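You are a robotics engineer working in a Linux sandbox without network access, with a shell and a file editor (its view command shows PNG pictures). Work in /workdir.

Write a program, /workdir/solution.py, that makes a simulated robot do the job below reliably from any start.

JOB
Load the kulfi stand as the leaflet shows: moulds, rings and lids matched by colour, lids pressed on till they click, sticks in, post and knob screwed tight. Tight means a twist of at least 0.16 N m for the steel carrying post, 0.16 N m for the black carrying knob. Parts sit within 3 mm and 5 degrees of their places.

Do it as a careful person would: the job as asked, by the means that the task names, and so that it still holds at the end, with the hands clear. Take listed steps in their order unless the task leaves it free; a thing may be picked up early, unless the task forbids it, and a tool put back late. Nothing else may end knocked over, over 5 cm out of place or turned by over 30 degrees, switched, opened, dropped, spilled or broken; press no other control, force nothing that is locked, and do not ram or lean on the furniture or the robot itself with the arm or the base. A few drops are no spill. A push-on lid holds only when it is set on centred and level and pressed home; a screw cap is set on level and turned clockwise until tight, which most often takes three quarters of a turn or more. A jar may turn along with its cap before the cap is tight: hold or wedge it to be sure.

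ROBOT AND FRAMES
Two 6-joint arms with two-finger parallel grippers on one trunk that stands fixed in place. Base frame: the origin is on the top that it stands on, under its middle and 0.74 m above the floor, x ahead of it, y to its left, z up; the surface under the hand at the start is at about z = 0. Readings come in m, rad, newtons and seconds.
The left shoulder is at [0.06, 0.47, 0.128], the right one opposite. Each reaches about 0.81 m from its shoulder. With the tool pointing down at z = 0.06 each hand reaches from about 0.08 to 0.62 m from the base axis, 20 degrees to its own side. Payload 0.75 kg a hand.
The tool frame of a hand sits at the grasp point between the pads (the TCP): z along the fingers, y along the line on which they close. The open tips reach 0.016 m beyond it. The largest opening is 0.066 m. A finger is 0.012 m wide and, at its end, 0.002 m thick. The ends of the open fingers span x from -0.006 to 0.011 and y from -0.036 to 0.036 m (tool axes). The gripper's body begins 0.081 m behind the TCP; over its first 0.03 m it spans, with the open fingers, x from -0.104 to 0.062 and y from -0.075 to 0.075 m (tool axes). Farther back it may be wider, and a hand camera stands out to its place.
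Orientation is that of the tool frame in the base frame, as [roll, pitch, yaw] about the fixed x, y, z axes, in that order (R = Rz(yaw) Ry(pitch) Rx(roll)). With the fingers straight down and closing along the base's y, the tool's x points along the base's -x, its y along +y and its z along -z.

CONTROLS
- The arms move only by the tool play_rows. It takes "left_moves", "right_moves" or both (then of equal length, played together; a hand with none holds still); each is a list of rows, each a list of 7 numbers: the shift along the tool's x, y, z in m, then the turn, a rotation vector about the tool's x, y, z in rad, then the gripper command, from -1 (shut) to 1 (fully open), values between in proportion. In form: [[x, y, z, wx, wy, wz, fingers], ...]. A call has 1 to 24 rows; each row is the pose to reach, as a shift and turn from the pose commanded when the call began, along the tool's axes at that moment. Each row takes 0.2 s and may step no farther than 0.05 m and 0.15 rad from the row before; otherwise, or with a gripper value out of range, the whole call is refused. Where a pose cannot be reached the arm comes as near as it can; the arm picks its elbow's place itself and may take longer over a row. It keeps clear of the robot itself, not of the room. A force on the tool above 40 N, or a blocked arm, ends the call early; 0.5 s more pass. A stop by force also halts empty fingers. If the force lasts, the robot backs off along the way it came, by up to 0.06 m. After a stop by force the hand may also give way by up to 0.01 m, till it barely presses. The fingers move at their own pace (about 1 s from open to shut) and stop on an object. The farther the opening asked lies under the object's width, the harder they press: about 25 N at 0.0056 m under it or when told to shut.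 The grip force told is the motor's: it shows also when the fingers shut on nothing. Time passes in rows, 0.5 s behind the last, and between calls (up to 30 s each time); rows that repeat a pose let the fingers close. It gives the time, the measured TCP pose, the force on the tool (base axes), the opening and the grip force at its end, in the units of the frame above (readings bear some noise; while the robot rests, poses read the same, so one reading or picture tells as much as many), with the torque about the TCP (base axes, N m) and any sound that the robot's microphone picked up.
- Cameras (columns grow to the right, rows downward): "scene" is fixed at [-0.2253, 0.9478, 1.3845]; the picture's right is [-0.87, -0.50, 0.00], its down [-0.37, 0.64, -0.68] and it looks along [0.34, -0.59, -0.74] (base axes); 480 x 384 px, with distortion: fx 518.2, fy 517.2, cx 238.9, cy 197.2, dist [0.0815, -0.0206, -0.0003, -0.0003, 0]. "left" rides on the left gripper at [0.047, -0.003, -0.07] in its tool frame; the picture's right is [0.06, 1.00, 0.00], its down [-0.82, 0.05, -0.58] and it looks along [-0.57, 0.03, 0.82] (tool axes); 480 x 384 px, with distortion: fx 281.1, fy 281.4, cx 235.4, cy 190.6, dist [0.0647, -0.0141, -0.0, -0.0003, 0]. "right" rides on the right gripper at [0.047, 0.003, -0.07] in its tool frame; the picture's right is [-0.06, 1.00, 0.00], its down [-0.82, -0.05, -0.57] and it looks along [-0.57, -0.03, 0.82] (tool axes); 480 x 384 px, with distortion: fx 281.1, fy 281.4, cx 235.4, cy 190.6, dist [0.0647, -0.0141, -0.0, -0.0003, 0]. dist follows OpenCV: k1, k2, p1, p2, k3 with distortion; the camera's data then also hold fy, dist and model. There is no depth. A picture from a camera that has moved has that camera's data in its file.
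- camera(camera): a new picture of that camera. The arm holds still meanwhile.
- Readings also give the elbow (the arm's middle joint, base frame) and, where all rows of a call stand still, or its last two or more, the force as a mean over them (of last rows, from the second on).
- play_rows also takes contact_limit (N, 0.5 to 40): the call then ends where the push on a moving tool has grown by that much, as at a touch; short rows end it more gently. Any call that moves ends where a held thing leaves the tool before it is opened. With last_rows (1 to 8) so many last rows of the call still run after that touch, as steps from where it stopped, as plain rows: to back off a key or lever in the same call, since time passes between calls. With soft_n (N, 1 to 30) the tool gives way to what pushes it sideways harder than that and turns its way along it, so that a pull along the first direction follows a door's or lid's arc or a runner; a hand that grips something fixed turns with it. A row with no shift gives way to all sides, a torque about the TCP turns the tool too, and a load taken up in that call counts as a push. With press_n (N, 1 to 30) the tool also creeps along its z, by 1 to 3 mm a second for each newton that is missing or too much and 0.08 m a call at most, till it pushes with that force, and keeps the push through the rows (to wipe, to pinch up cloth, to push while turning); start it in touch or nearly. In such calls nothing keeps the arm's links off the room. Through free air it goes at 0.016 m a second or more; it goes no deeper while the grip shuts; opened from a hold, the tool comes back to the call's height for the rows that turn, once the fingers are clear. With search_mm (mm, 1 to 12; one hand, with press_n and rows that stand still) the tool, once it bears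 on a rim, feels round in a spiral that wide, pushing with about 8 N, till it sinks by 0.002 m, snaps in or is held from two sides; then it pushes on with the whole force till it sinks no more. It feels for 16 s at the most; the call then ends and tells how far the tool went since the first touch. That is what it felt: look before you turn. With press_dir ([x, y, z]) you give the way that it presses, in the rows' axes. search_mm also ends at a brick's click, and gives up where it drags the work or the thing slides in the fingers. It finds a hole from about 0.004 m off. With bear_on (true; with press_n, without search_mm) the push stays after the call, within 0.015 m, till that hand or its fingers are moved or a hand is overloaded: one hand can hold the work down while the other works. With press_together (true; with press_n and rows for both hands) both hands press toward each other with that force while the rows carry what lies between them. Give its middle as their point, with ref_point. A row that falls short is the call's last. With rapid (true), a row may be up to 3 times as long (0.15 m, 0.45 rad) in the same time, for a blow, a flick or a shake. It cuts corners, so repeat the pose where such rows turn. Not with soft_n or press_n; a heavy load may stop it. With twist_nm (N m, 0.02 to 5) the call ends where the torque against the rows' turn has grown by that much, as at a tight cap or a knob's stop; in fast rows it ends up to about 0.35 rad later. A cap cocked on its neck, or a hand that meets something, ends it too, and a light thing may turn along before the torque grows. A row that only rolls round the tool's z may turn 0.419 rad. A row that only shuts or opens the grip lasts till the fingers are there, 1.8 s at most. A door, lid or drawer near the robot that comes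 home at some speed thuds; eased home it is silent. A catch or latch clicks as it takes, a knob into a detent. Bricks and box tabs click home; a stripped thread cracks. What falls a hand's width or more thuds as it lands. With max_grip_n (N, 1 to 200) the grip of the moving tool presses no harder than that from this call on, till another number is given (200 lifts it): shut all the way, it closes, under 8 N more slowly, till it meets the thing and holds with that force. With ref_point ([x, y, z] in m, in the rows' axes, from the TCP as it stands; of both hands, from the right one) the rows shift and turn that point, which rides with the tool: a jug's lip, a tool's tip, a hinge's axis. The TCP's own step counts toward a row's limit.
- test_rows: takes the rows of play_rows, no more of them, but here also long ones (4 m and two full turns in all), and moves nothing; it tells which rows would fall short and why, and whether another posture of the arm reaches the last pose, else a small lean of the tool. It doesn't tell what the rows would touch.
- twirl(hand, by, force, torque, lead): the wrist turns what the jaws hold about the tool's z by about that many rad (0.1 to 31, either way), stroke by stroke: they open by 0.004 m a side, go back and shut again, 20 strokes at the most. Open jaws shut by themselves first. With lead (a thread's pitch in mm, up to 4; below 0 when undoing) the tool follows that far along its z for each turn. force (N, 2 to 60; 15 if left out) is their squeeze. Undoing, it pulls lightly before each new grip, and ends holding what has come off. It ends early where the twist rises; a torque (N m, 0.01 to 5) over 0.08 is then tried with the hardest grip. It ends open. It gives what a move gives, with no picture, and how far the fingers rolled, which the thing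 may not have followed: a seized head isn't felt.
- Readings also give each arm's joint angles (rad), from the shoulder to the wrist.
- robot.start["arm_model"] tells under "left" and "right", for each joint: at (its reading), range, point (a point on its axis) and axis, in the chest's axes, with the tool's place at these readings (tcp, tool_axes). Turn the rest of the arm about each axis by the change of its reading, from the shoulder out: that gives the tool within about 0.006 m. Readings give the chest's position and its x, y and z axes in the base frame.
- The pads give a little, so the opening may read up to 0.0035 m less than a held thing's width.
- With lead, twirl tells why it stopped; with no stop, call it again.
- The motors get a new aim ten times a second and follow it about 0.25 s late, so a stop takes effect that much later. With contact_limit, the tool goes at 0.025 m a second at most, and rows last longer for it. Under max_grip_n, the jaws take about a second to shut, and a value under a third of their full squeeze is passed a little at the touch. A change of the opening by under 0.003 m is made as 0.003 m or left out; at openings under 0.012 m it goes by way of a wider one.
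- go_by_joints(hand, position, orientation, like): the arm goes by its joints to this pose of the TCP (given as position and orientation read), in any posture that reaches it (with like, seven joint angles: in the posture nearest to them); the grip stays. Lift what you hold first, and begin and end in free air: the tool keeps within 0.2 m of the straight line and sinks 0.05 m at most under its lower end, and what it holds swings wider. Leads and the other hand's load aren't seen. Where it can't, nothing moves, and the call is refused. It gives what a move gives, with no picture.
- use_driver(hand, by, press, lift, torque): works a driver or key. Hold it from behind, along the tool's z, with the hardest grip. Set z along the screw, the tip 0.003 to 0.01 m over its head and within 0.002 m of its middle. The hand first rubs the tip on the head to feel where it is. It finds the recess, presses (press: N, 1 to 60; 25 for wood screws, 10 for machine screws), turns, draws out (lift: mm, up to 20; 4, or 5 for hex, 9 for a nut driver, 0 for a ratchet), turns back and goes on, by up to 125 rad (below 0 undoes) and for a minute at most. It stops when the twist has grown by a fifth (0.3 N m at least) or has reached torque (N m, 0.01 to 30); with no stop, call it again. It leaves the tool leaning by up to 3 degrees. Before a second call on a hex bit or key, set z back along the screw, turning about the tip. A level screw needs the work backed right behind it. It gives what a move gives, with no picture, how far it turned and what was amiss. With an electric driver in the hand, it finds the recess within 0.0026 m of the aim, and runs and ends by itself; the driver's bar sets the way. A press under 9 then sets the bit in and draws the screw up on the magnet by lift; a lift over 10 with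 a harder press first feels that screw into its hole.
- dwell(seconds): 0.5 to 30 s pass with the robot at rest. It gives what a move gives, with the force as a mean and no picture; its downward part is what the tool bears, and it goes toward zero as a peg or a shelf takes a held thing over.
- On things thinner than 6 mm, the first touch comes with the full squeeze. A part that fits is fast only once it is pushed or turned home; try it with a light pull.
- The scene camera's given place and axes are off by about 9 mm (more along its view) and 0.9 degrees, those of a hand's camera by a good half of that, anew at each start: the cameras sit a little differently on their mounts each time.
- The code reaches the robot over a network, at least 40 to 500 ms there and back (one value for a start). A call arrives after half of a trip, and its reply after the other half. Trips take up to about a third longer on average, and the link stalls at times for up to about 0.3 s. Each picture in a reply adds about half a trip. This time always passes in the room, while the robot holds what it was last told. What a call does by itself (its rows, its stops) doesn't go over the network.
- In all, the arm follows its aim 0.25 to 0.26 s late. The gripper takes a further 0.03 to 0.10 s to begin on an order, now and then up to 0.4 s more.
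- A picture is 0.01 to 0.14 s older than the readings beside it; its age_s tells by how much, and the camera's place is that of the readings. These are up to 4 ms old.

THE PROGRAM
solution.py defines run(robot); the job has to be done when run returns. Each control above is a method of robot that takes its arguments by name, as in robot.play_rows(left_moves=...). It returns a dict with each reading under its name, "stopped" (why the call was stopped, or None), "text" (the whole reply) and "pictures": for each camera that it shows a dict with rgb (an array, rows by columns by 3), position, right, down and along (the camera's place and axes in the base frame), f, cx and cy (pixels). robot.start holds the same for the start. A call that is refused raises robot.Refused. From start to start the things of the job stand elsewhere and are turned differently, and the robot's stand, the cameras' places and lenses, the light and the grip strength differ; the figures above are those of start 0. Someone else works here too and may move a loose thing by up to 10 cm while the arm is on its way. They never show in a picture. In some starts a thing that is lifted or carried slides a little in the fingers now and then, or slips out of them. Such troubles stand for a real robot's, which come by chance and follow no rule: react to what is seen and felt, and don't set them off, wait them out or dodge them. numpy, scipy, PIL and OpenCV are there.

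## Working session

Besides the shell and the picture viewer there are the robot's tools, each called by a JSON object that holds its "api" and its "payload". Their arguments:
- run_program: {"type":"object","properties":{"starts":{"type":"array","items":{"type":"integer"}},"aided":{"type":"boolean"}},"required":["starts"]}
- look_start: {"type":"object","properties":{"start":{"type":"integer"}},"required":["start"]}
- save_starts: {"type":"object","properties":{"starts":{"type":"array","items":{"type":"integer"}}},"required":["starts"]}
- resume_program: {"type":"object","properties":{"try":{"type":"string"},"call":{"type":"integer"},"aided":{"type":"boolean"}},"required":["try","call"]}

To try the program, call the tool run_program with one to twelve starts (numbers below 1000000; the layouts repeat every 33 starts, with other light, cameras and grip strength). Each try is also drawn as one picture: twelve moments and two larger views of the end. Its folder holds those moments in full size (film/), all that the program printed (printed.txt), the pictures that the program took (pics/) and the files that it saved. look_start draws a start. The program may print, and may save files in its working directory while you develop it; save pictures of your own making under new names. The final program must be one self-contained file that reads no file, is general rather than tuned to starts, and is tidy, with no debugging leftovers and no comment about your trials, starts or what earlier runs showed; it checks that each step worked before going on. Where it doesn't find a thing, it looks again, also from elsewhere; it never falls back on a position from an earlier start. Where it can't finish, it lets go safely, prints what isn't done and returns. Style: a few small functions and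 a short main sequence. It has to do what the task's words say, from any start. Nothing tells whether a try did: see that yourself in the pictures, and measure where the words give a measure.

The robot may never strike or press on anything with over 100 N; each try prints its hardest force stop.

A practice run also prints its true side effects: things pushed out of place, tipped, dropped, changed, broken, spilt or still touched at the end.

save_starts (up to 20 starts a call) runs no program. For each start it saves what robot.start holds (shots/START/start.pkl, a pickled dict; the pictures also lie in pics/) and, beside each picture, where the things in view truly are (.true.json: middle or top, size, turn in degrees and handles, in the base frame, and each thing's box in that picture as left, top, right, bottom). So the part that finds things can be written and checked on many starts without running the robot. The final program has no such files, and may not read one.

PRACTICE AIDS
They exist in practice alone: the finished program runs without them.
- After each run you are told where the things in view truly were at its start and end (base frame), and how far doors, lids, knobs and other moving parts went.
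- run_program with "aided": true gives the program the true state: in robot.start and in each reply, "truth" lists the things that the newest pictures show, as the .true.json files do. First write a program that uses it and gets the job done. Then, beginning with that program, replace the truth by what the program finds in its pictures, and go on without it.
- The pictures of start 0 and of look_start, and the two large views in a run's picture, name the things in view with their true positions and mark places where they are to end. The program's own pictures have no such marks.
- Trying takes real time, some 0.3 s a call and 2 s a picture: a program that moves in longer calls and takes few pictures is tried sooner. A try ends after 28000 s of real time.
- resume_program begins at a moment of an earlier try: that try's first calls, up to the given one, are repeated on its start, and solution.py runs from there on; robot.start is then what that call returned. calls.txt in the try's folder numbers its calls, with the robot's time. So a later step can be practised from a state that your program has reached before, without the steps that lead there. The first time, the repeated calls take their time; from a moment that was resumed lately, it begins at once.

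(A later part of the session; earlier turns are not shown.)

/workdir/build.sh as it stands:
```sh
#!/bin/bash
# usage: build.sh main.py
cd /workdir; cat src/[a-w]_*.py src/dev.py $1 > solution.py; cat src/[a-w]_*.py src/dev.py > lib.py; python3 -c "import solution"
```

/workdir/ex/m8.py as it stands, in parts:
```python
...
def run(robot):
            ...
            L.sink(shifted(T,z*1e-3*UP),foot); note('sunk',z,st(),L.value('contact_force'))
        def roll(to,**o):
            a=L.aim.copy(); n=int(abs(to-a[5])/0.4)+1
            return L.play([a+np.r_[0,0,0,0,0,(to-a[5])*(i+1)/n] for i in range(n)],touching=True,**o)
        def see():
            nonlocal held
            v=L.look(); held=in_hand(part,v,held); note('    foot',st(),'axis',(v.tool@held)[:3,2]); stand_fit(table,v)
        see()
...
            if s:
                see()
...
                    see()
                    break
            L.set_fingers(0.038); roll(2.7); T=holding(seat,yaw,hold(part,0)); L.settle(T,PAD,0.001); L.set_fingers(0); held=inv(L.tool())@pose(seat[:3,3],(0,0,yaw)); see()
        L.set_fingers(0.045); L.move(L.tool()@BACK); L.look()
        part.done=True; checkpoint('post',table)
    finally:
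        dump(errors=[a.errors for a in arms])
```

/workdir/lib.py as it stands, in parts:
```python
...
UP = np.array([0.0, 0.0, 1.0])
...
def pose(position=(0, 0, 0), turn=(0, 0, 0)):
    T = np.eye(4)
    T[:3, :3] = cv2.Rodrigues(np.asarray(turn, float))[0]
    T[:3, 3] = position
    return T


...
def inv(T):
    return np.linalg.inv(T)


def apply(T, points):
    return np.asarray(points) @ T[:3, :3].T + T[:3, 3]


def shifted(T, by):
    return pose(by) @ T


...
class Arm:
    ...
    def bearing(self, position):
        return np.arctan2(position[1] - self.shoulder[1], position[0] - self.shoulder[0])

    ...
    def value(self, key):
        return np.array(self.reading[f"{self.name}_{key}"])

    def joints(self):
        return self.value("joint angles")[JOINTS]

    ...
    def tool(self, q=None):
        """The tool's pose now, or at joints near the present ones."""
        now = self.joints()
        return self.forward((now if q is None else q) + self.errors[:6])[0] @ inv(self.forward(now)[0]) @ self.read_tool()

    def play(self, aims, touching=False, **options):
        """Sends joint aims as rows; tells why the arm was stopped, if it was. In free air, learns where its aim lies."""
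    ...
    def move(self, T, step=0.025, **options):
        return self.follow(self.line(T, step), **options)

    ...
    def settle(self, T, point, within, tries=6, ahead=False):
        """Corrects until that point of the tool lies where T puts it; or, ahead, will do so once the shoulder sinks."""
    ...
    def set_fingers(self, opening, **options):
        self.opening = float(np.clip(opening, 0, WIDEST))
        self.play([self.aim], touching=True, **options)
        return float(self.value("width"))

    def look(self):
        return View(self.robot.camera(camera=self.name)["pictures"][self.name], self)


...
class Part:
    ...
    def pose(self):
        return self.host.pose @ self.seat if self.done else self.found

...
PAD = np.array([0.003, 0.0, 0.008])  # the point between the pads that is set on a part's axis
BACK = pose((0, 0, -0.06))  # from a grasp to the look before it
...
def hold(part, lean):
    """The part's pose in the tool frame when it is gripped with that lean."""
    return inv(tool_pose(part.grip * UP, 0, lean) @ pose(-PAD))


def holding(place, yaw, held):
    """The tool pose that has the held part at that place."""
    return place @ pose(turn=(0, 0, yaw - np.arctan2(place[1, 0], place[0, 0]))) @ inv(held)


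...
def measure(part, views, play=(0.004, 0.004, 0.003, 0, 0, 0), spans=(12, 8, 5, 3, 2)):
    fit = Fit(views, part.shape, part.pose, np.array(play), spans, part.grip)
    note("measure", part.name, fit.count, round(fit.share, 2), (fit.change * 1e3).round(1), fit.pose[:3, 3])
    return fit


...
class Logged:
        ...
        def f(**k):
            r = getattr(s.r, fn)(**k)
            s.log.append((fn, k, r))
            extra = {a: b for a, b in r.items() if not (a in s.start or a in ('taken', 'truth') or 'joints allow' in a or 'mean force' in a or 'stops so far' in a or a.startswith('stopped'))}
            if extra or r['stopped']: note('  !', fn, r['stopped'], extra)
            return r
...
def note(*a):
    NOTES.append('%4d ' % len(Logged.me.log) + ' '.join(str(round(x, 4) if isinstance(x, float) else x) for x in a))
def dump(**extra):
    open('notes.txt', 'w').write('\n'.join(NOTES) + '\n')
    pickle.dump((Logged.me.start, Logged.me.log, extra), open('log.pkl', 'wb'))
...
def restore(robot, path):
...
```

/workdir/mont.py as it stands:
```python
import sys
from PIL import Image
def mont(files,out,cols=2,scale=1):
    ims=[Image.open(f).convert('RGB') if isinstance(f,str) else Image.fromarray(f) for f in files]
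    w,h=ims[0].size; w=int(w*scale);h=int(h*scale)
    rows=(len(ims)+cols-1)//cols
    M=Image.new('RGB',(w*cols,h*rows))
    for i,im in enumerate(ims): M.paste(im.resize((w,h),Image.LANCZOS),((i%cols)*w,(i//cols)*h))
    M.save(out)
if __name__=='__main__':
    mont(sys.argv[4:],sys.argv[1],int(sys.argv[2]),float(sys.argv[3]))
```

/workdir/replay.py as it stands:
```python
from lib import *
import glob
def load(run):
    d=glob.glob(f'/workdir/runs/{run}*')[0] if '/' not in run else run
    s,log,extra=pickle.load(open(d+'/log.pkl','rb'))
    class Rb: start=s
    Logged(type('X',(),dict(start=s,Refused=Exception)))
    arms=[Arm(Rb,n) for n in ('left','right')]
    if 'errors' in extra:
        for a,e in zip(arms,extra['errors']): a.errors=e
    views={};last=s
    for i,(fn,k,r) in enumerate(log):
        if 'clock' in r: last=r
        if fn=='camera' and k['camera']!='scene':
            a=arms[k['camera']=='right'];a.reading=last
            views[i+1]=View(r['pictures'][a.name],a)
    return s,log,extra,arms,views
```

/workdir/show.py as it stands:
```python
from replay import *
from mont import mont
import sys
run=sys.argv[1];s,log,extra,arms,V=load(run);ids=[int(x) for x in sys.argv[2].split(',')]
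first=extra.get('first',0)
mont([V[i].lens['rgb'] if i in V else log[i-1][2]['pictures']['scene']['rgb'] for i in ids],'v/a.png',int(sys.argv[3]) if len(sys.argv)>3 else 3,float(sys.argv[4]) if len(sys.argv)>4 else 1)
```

```bash
cd /workdir; python3 - <<'E'
s=open('ex/m8.py').read()
a=s.index("        see(); tight=0"); b=s.index("        L.set_fingers(0.045)")
s=s[:a]+'''        see()
        for stroke in range(12):
            s=roll(-2.8,twist_nm=0.15); note(s,'roll',L.joints()[5],'lag',round((L.aim-L.joints())[5]*1e3),L.value('torque'),L.value('contact_force'),st(),L.value('width'))
            if s:
                see()
                if L.joints()[5]>-2.2:
                    for k in range(14):
                        s=roll(L.aim[5]-(0.006 if k<9 else 0.1)); note(s,'roll',L.joints()[5],'lag',round((L.aim-L.joints())[5]*1e3),L.value('torque'),L.value('contact_force'),st(),L.value('width'))
                    see()
                    break
            L.set_fingers(0.038); roll(2.7); T=holding(seat,yaw,hold(part,0)); L.settle(T,PAD,0.001); L.set_fingers(0); held=inv(L.tool())@pose(seat[:3,3],(0,0,yaw)); see()
'''+s[b:]
open('ex/m8.py','w').write(s)
E
./build.sh ex/m8.py
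```

```text
(no output)
```

{"api": "resume_program", "payload": {"try": "010_start4", "call": 190}}

```text
start 4: the program ran to its end; ended at 423 s after 61 calls; force stops 0; side effects: none; picture: runs/019_start4/film.png
truly, at the start (base frame, m): kulfi stand middle [0.279, 0.042, 0.034], turned 179.0 degrees; red kulfi mould middle [0.31, 0.251, 0.054], turned -102.0 degrees; kulfi stick middle [0.362, -0.154, 0.051], turned -87.0 degrees; yellow kulfi mould middle [0.019, 0.29, 0.048], turned -106.0 degrees; kulfi stick middle [0.365, -0.209, 0.051], turned -87.0 degrees; green kulfi mould middle [0.384, 0.235, 0.054], turned -102.0 degrees; kulfi stick middle [0.368, -0.264, 0.051], turned -87.0 degrees; blue kulfi mould middle [0.107, 0.216, 0.048], turned -56.0 degrees; kulfi stick middle [0.421, -0.151, 0.051], turned -87.0 degrees; orange kulfi mould middle [0.327, 0.329, 0.054], turned -102.0 degrees; kulfi stick middle [0.424, -0.206, 0.051], turned -87.0 degrees; purple kulfi mould middle [0.401, 0.313, 0.054], turned -102.0 degrees; kulfi stick middle [0.427, -0.261, 0.051], turned -87.0 degrees; red mould lid middle [0.241, -0.224, 0.007], turned -96.0 degrees; yellow mould lid middle [0.029, -0.168, 0.007], turned 152.0 degrees; green mould lid middle [0.142, -0.115, 0.007], turned -107.0 degrees
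truly, at the end (base frame, m): kulfi stand middle [0.279, 0.042, 0.034], turned 179.0 degrees; red kulfi mould middle [0.211, 0.044, 0.056], turned -132.0 degrees; kulfi stick middle [0.362, -0.154, 0.051], turned -87.0 degrees; yellow kulfi mould middle [0.244, -0.016, 0.056], turned -52.0 degrees; kulfi stick middle [0.365, -0.209, 0.051], turned -87.0 degrees; green kulfi mould middle [0.312, -0.017, 0.056], turned -131.0 degrees; kulfi stick middle [0.368, -0.264, 0.051], turned -87.0 degrees; blue kulfi mould middle [0.347, 0.04, 0.056], turned -51.0 degrees; orange kulfi mould middle [0.314, 0.101, 0.056], turned -130.0 degrees; kulfi stick middle [0.424, -0.206, 0.051], turned -87.0 degrees; purple kulfi mould middle [0.246, 0.101, 0.056], turned -139.0 degrees; kulfi stick middle [0.427, -0.261, 0.051], turned -87.0 degrees; red mould lid middle [0.241, -0.224, 0.007], turned -96.0 degrees; yellow mould lid middle [0.029, -0.168, 0.007], turned 152.0 degrees; green mould lid middle [0.142, -0.115, 0.007], turned -107.0 degrees; blue mould lid middle [0.128, -0.328, 0.007], turned -13.0 degrees
```

```bash
cd /workdir; grep -v -e calib -e 'in hand' $(ls -d runs/*|tail -1)/notes.txt | tr -s ' ' | cut -c1-260
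```

```text
 2 measure post 47 0.98 [ 0.9 0.3 6.7 0. -0. -0. ] [0.4159 0.4543 0.0067]
 2 plan post cost 0.0 lean 0.0 turns -0.0 -0.0
 4 measure post 44 0.92 [-0. 0.2 0.8 0. 0. -0. ] [0.4159 0.4544 0.0075]
 5 pre [-0.0454 -0.1967 0.0318]
 6 at [0.1794 1.1521 0.4504]
 7 grip 0.0248 24.3
 12 stand 144 0.57 [ 0.8 -0.3 -0.9 -0.1 0.5 -0.3] [ 0.2835 0.042 -0.0008]
 14 stand 140 0.56 [ 0.9 -0.1 -1. 0.4 -0.3 -0.9] [ 0.2834 0.0418 -0.0009]
 15 over [ 0.2621 -0.4053 21.5031] [-0.356 -0.7608 -0. ] [ 0.996 -0.4811 21.7354]
 16 sunk 6 [-0.3268 1.4999 3.5205] [-3.4 6. -3.2]
 17 sunk 2 [-0.2359 1.698 3.5217] [-2.1 2.4 2. ]
 18 foot [0.5821 0.4653 5.2913] axis [-0.0046 -0.0074 1. ]
 18 stand 113 0.48 [ 0.7 -0.3 -0.7 0.5 -0.5 -0. ] [ 0.2836 0.042 -0.0006]
 19 None roll -2.789 lag -11 [-0.18 0.03 0.05] [-2.5 1.8 0.8] [-0.0589 0.3906 4.4967] 0.0248
 24 foot [0.3714 0.3982 2.4852] axis [-0.0089 0.0133 0.9999]
 24 stand 104 0.46 [ 0.5 0. -0.7 1.1 -0.4 0.6] [ 0.2837 0.0417 -0.0006]
 25 None roll -2.789 lag -11 [-0.01 -0.19 0.13] [-3.1 4.5 0. ] [-0.1164 0.9613 1.6828] 0.0248
 29 foot [0.1825 0.589 1.7857] axis [-0.0088 0.0111 0.9999]
 29 stand 107 0.48 [ 0.6 -0.1 -0.7 0.9 -0.3 0.6] [ 0.2836 0.0418 -0.0005]
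 30 None roll -2.787 lag -13 [ 0.06 -0.16 0.08] [ 0.5 -2.4 -0.6] [0.4031 1.1241 0.7755] 0.0248
 34 foot [0.284 0.3837 0.5782] axis [-0.009 0.0111 0.9999]
 34 stand 106 0.47 [ 0.7 -0.2 -0.8 1.3 -0.3 -0.9] [ 0.2836 0.0419 -0.0006]
 35 None roll -2.791 lag -9 [-0.1 -0.11 0.08] [-3. 3.7 -0.1] [ 0.5941 1.006 -0.2059] 0.0248
 41 foot [0.1538 0.3888 1.4208] axis [-0.0046 -0.0077 1. ]
 41 stand 108 0.47 [ 0.7 -0.1 -0.6 0.6 -0.4 0.2] [ 0.2835 0.0418 -0.0005]
 42 ! play_rows stopped in row 10 (left hand): the torque grew by the amount asked; the commanded pose is now the measured one {}
 42 stopped in row 10 (left hand): the torque grew by the amount asked; the commanded pose is now the measured one roll -0.766 lag 0 [-0.15 0.04 -0.27] [-1.5 6. -0.3] [2.7387 7.8431 1.0778] 0.0245
 43 foot [3.084 8.8804 3.2491] axis [-0.0387 -0.068 0.9969]
 43 stand 105 0.44 [ 0.6 0.3 -0.5 -1.1 1. -1.6] [ 0.2836 0.0414 -0.0004]
 44 None roll -0.763 lag -9 [ 0.12 -0.02 -0.14] [0.2 1.8 1.8] [3.0781 8.8827 3.2491] 0.0241
 45 None roll -0.763 lag -15 [ 0.22 -0.01 0.1 ] [-0.7 2.6 1.9] [3.0729 8.8884 3.2492] 0.0241
 46 None roll -0.763 lag -21 [ 0.21 -0.01 0.03] [-0.3 2.8 2.3] [3.0729 8.8884 3.2492] 0.0241
 47 None roll -0.766 lag -24 [ 0.18 -0.03 0.25] [-0.6 1.7 2.7] [3.0788 8.8861 3.2492] 0.0241
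 48 None roll -0.77 lag -26 [ 0.17 -0.01 0.26] [-1.2 0.7 1.4] [3.1142 8.8725 3.2493] 0.0241
 49 None roll -0.777 lag -25 [0.21 0.02 0.28] [0.1 0.9 2.2] [3.1038 8.5759 3.2446] 0.0241
 50 None roll -0.784 lag -24 [0.2 0.02 0.32] [-0.2 1.8 2.6] [3.1479 8.4501 3.247 ] 0.0241
 51 None roll -0.787 lag -27 [ 0.15 -0.1 0.27] [-1.7 2.2 2.7] [3.0111 8.5982 3.2498] 0.0241
 52 None roll -0.792 lag -28 [ 0.23 -0.02 0.28] [-0.1 1.8 2.5] [3.0174 8.5765 3.2564] 0.0241
 53 None roll -0.897 lag -23 [-0.06 0.01 0.18] [0.1 0.8 2.8] [3.9721 9.2482 3.4667] 0.0238
 54 None roll -0.997 lag -23 [0.08 0.07 0.33] [-0.3 2.8 0.9] [5.3632 9.6442 3.4585] 0.0231
 55 None roll -1.093 lag -27 [ 0.23 -0.05 0.28] [0.6 0.4 1.3] [6.0228 8.6799 3.4719] 0.0234
 56 None roll -1.189 lag -31 [0.05 0.12 0.27] [-0.2 4.3 -0.4] [7.0433 8.3741 3.5644] 0.0231
 57 None roll -1.3 lag -20 [0. 0.05 0.13] [-0.7 3.2 -0.5] [9.1965 8.3117 3.4718] 0.022
 58 foot [6.9274 5.8921 2.1774] axis [-0.0716 -0.0525 0.9961]
 58 stand 117 0.5 [ 0.7 0.3 -0.6 -1. 0.9 -3.2] [ 0.2836 0.0414 -0.0004]
 61 CHECKPOINT post
```

```bash
cd /workdir; python3 - <<'E'
from replay import *
s,log,extra,arms,V=load('019')
a=arms[0]
for i in (35,37,38,39,40,42,44,48,52,53,54,55,56,57):
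    fn,k,r=log[i-1]
    if fn!='play_rows': continue
    a.reading=r; T=a.tool(); print(i,a.joints(),(apply(T,(0,0,.008))*1e3).round(1),T[:3,2].round(3),r['left_width'],r['left_finger_force'])
E
grep 'in hand' runs/019*/notes.txt | tail -4; python3 show.py 019 41,43,58,61 4 1
```

```text
35 [ 1.101  0.461  1.175 -0.023  1.536 -2.791] [282.5  42.  146.6] [ 0.001  0.013 -1.   ] 0.0248 24.1
37 [ 1.101  0.461  1.175 -0.021  1.539  2.683] [282.4  42.3 146.8] [-0.     0.014 -1.   ] 0.0378 0.1
38 [ 1.101  0.45   1.175 -0.024  1.529  2.712] [283.7  40.9 151.6] [ 0.011 -0.003 -1.   ] 0.0378 0.0
39 [ 1.101  0.449  1.189 -0.026  1.52   2.719] [283.6  42.6 148.4] [ 0.011  0.003 -1.   ] 0.0378 0.0
40 [ 1.103  0.447  1.192 -0.026  1.518  2.721] [282.8  42.8 147.9] [ 0.009  0.003 -1.   ] 0.0248 23.5
42 [ 1.098  0.447  1.192 -0.033  1.534 -0.766] [284.8  47.4 147.5] [ 0.009  0.018 -1.   ] 0.0245 23.6
44 [ 1.098  0.447  1.192 -0.033  1.534 -0.763] [284.8  47.4 147.5] [ 0.009  0.018 -1.   ] 0.0241 24.2
48 [ 1.098  0.447  1.194 -0.033  1.534 -0.77 ] [284.8  47.4 147.5] [ 0.009  0.018 -1.   ] 0.0241 24.0
52 [ 1.098  0.445  1.194 -0.031  1.532 -0.792] [284.8  47.1 147.5] [ 0.008  0.018 -1.   ] 0.0241 24.2
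53 [ 1.094  0.445  1.194 -0.031  1.532 -0.897] [285.6  47.9 147.7] [ 0.008  0.018 -1.   ] 0.0238 23.9
54 [ 1.093  0.445  1.194 -0.031  1.532 -0.997] [286.7  48.4 147.7] [ 0.009  0.018 -1.   ] 0.0231 24.1
55 [ 1.091  0.445  1.194 -0.031  1.529 -1.093] [287.2  47.8 147.7] [ 0.009  0.014 -1.   ] 0.0234 23.6
56 [ 1.091  0.445  1.194 -0.031  1.527 -1.189] [288.   47.8 147.8] [ 0.01   0.013 -1.   ] 0.0231 23.6
57 [ 1.089  0.445  1.194 -0.035  1.525 -1.3  ] [289.8  48.  147.7] [ 0.013  0.012 -1.   ] 0.022 24.1
  34 in hand post 70 0.83 [ 1.4  0.4  0.6 -7.8 10.8  0. ] w 0.0248
  41 in hand post 67 0.81 [-0.4  0.1  1.4 -3.2 -8.2 -0. ] w 0.0248
  43 in hand post 41 0.49 [ 4.6 -0.7  2.   7.6 60.4 -0. ] w 0.0245
  58 in hand post 39 0.46 [ 4.7  0.6 -1.1 -4.  14.4  0. ] w 0.022
```

View /workdir/v/a.png

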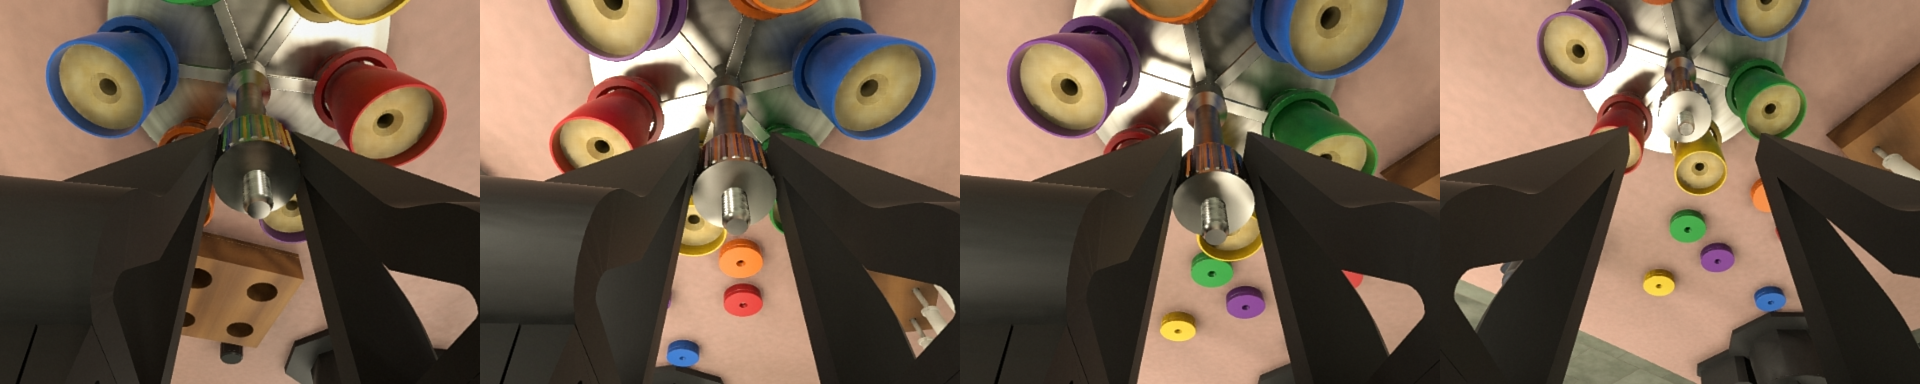

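```bash
cd /workdir
cat > ex/m9.py <<'E'
def run(robot):
    robot = Logged(robot)
    table = restore(robot, '/workdir/runs/019_start4/cp_post.pkl')
    L, R = arms = table.arms; L.reading=robot.dwell(seconds=0.5)
    global PAD
    try:
        part=table.post
        def roll(to,step=0.4,**o):
            a=L.aim.copy(); n=int(abs(to-a[5])/step)+1
            return L.play([a+np.r_[0,0,0,0,0,(to-a[5])*(i+1)/n] for i in range(n)],touching=True,**o)
        def tq(): return np.mean([robot.dwell(seconds=0.5)['left_torque'][2] for _ in range(3)]).round(3)
        v=L.look(); f=measure(part,[v],(.004,.004,.004,0,0,0)); P=f.pose
        for x,z,turn,step in ((0.003,0.008,0,0.04),(0.006,0.008,0,0.04),(0.003,0.001,0,0.04),(0.003,0.008,1.57,0.04),(0.003,0.008,-1.57,0.04),(0.003,0.008,0,0.15)):
            PAD=np.array([x,0,z]); T=holding(P,L.bearing(P[:3,3])+turn,hold(part,0))
            L.set_fingers(0.045); L.move(shifted(T,0.01*UP)); L.move(T); L.settle(T,PAD,0.0007); roll(L.aim[5]-0.05); free=tq(); L.set_fingers(0)
            out=[]
            for k in range(6):
                roll(L.aim[5]-step); out.append((round(float(tq()-free),2),round(float(apply(inv(L.tool()),apply(P,part.grip*UP))[0]*1e3),1),round(float(L.value('width'))*1e3,1)))
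                if L.value('width')<0.0235: break
            note(x,z,turn,step,'free',free,out)
        L.set_fingers(0.045); L.move(L.tool()@BACK); L.look()
    finally:
        dump(errors=[a.errors for a in arms])
E
./build.sh ex/m9.py
```

```text
(no output)
```

{"api": "resume_program", "payload": {"try": "019_start4", "call": 251}}

```text
start 4: the program ran to its end; ended at 683 s after 194 calls; force stops 0; side effects: none; picture: runs/020_start4/film.png
truly, at the start (base frame, m): kulfi stand middle [0.279, 0.042, 0.034], turned 179.0 degrees; red kulfi mould middle [0.31, 0.251, 0.054], turned -102.0 degrees; kulfi stick middle [0.362, -0.154, 0.051], turned -87.0 degrees; yellow kulfi mould middle [0.019, 0.29, 0.048], turned -106.0 degrees; kulfi stick middle [0.365, -0.209, 0.051], turned -87.0 degrees; green kulfi mould middle [0.384, 0.235, 0.054], turned -102.0 degrees; kulfi stick middle [0.368, -0.264, 0.051], turned -87.0 degrees; blue kulfi mould middle [0.107, 0.216, 0.048], turned -56.0 degrees; kulfi stick middle [0.421, -0.151, 0.051], turned -87.0 degrees; orange kulfi mould middle [0.327, 0.329, 0.054], turned -102.0 degrees; kulfi stick middle [0.424, -0.206, 0.051], turned -87.0 degrees; purple kulfi mould middle [0.401, 0.313, 0.054], turned -102.0 degrees; kulfi stick middle [0.427, -0.261, 0.051], turned -87.0 degrees; red mould lid middle [0.241, -0.224, 0.007], turned -96.0 degrees; yellow mould lid middle [0.029, -0.168, 0.007], turned 152.0 degrees; green mould lid middle [0.142, -0.115, 0.007], turned -107.0 degrees
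truly, at the end (base frame, m): kulfi stand middle [0.279, 0.042, 0.034], turned 178.0 degrees; red kulfi mould middle [0.211, 0.044, 0.056], turned -132.0 degrees; kulfi stick middle [0.362, -0.154, 0.051], turned -87.0 degrees; yellow kulfi mould middle [0.244, -0.016, 0.056], turned -53.0 degrees; kulfi stick middle [0.365, -0.209, 0.051], turned -87.0 degrees; green kulfi mould middle [0.311, -0.017, 0.056], turned -131.0 degrees; kulfi stick middle [0.368, -0.264, 0.051], turned -87.0 degrees; blue kulfi mould middle [0.347, 0.04, 0.056], turned -51.0 degrees; orange kulfi mould middle [0.315, 0.101, 0.056], turned -130.0 degrees; purple kulfi mould middle [0.246, 0.102, 0.056], turned -139.0 degrees; kulfi stick middle [0.427, -0.261, 0.051], turned -87.0 degrees; red mould lid middle [0.241, -0.224, 0.007], turned -96.0 degrees; yellow mould lid middle [0.029, -0.168, 0.007], turned 152.0 degrees; green mould lid middle [0.142, -0.115, 0.007], turned -107.0 degrees; blue mould lid middle [0.128, -0.328, 0.007], turned -13.0 degrees; orange mould lid middle [0.253, -0.15, 0.007], turned -176.0 degrees
```

```bash
cd /workdir; grep -v -e calib -e 'in hand' $(ls -d runs/*|tail -1)/notes.txt | tr -s ' ' | cut -c1-260
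```

```text
 2 measure post 26 0.54 [ 1.5 1.3 -3.1 -0. 0. 0. ] [0.2827 0.0404 0.0526]
 36 0.003 0.008 0 0.04 free 0.08 [(0.27, 2.7, 24.8), (0.24, 2.5, 25.2), (0.2, 2.3, 25.2), (0.17, 2.0, 25.2), (0.12, 2.5, 25.2), (0.12, 2.3, 24.8)]
 72 0.006 0.008 0 0.04 free 0.067 [(0.2, 6.7, 24.8), (0.2, 7.1, 25.2), (0.21, 7.6, 25.2), (0.18, 7.9, 25.2), (0.09, 7.3, 25.2), (0.1, 7.8, 24.8)]
 84 0.003 0.001 0 0.04 free 0.06 [(0.35, 2.6, 23.4)]
 120 0.003 0.008 1.57 0.04 free 0.083 [(0.27, 1.3, 24.8), (0.22, 1.2, 24.8), (0.2, 0.6, 25.2), (0.18, 0.2, 25.2), (0.12, 0.2, 25.2), (0.1, 0.3, 24.8)]
 159 0.003 0.008 -1.57 0.04 free 0.053 [(0.28, 4.3, 24.8), (0.24, 4.2, 24.8), (0.21, 4.0, 25.2), (0.17, 3.7, 25.2), (0.18, 3.6, 25.2), (0.11, 4.1, 25.2)]
 191 0.003 0.008 0 0.15 free 0.06 [(0.21, 3.0, 25.2), (0.14, 3.3, 25.2), (0.26, 3.6, 25.2), (0.18, 4.4, 25.2), (0.24, 2.5, 25.2), (0.27, 3.0, 25.2)]
```

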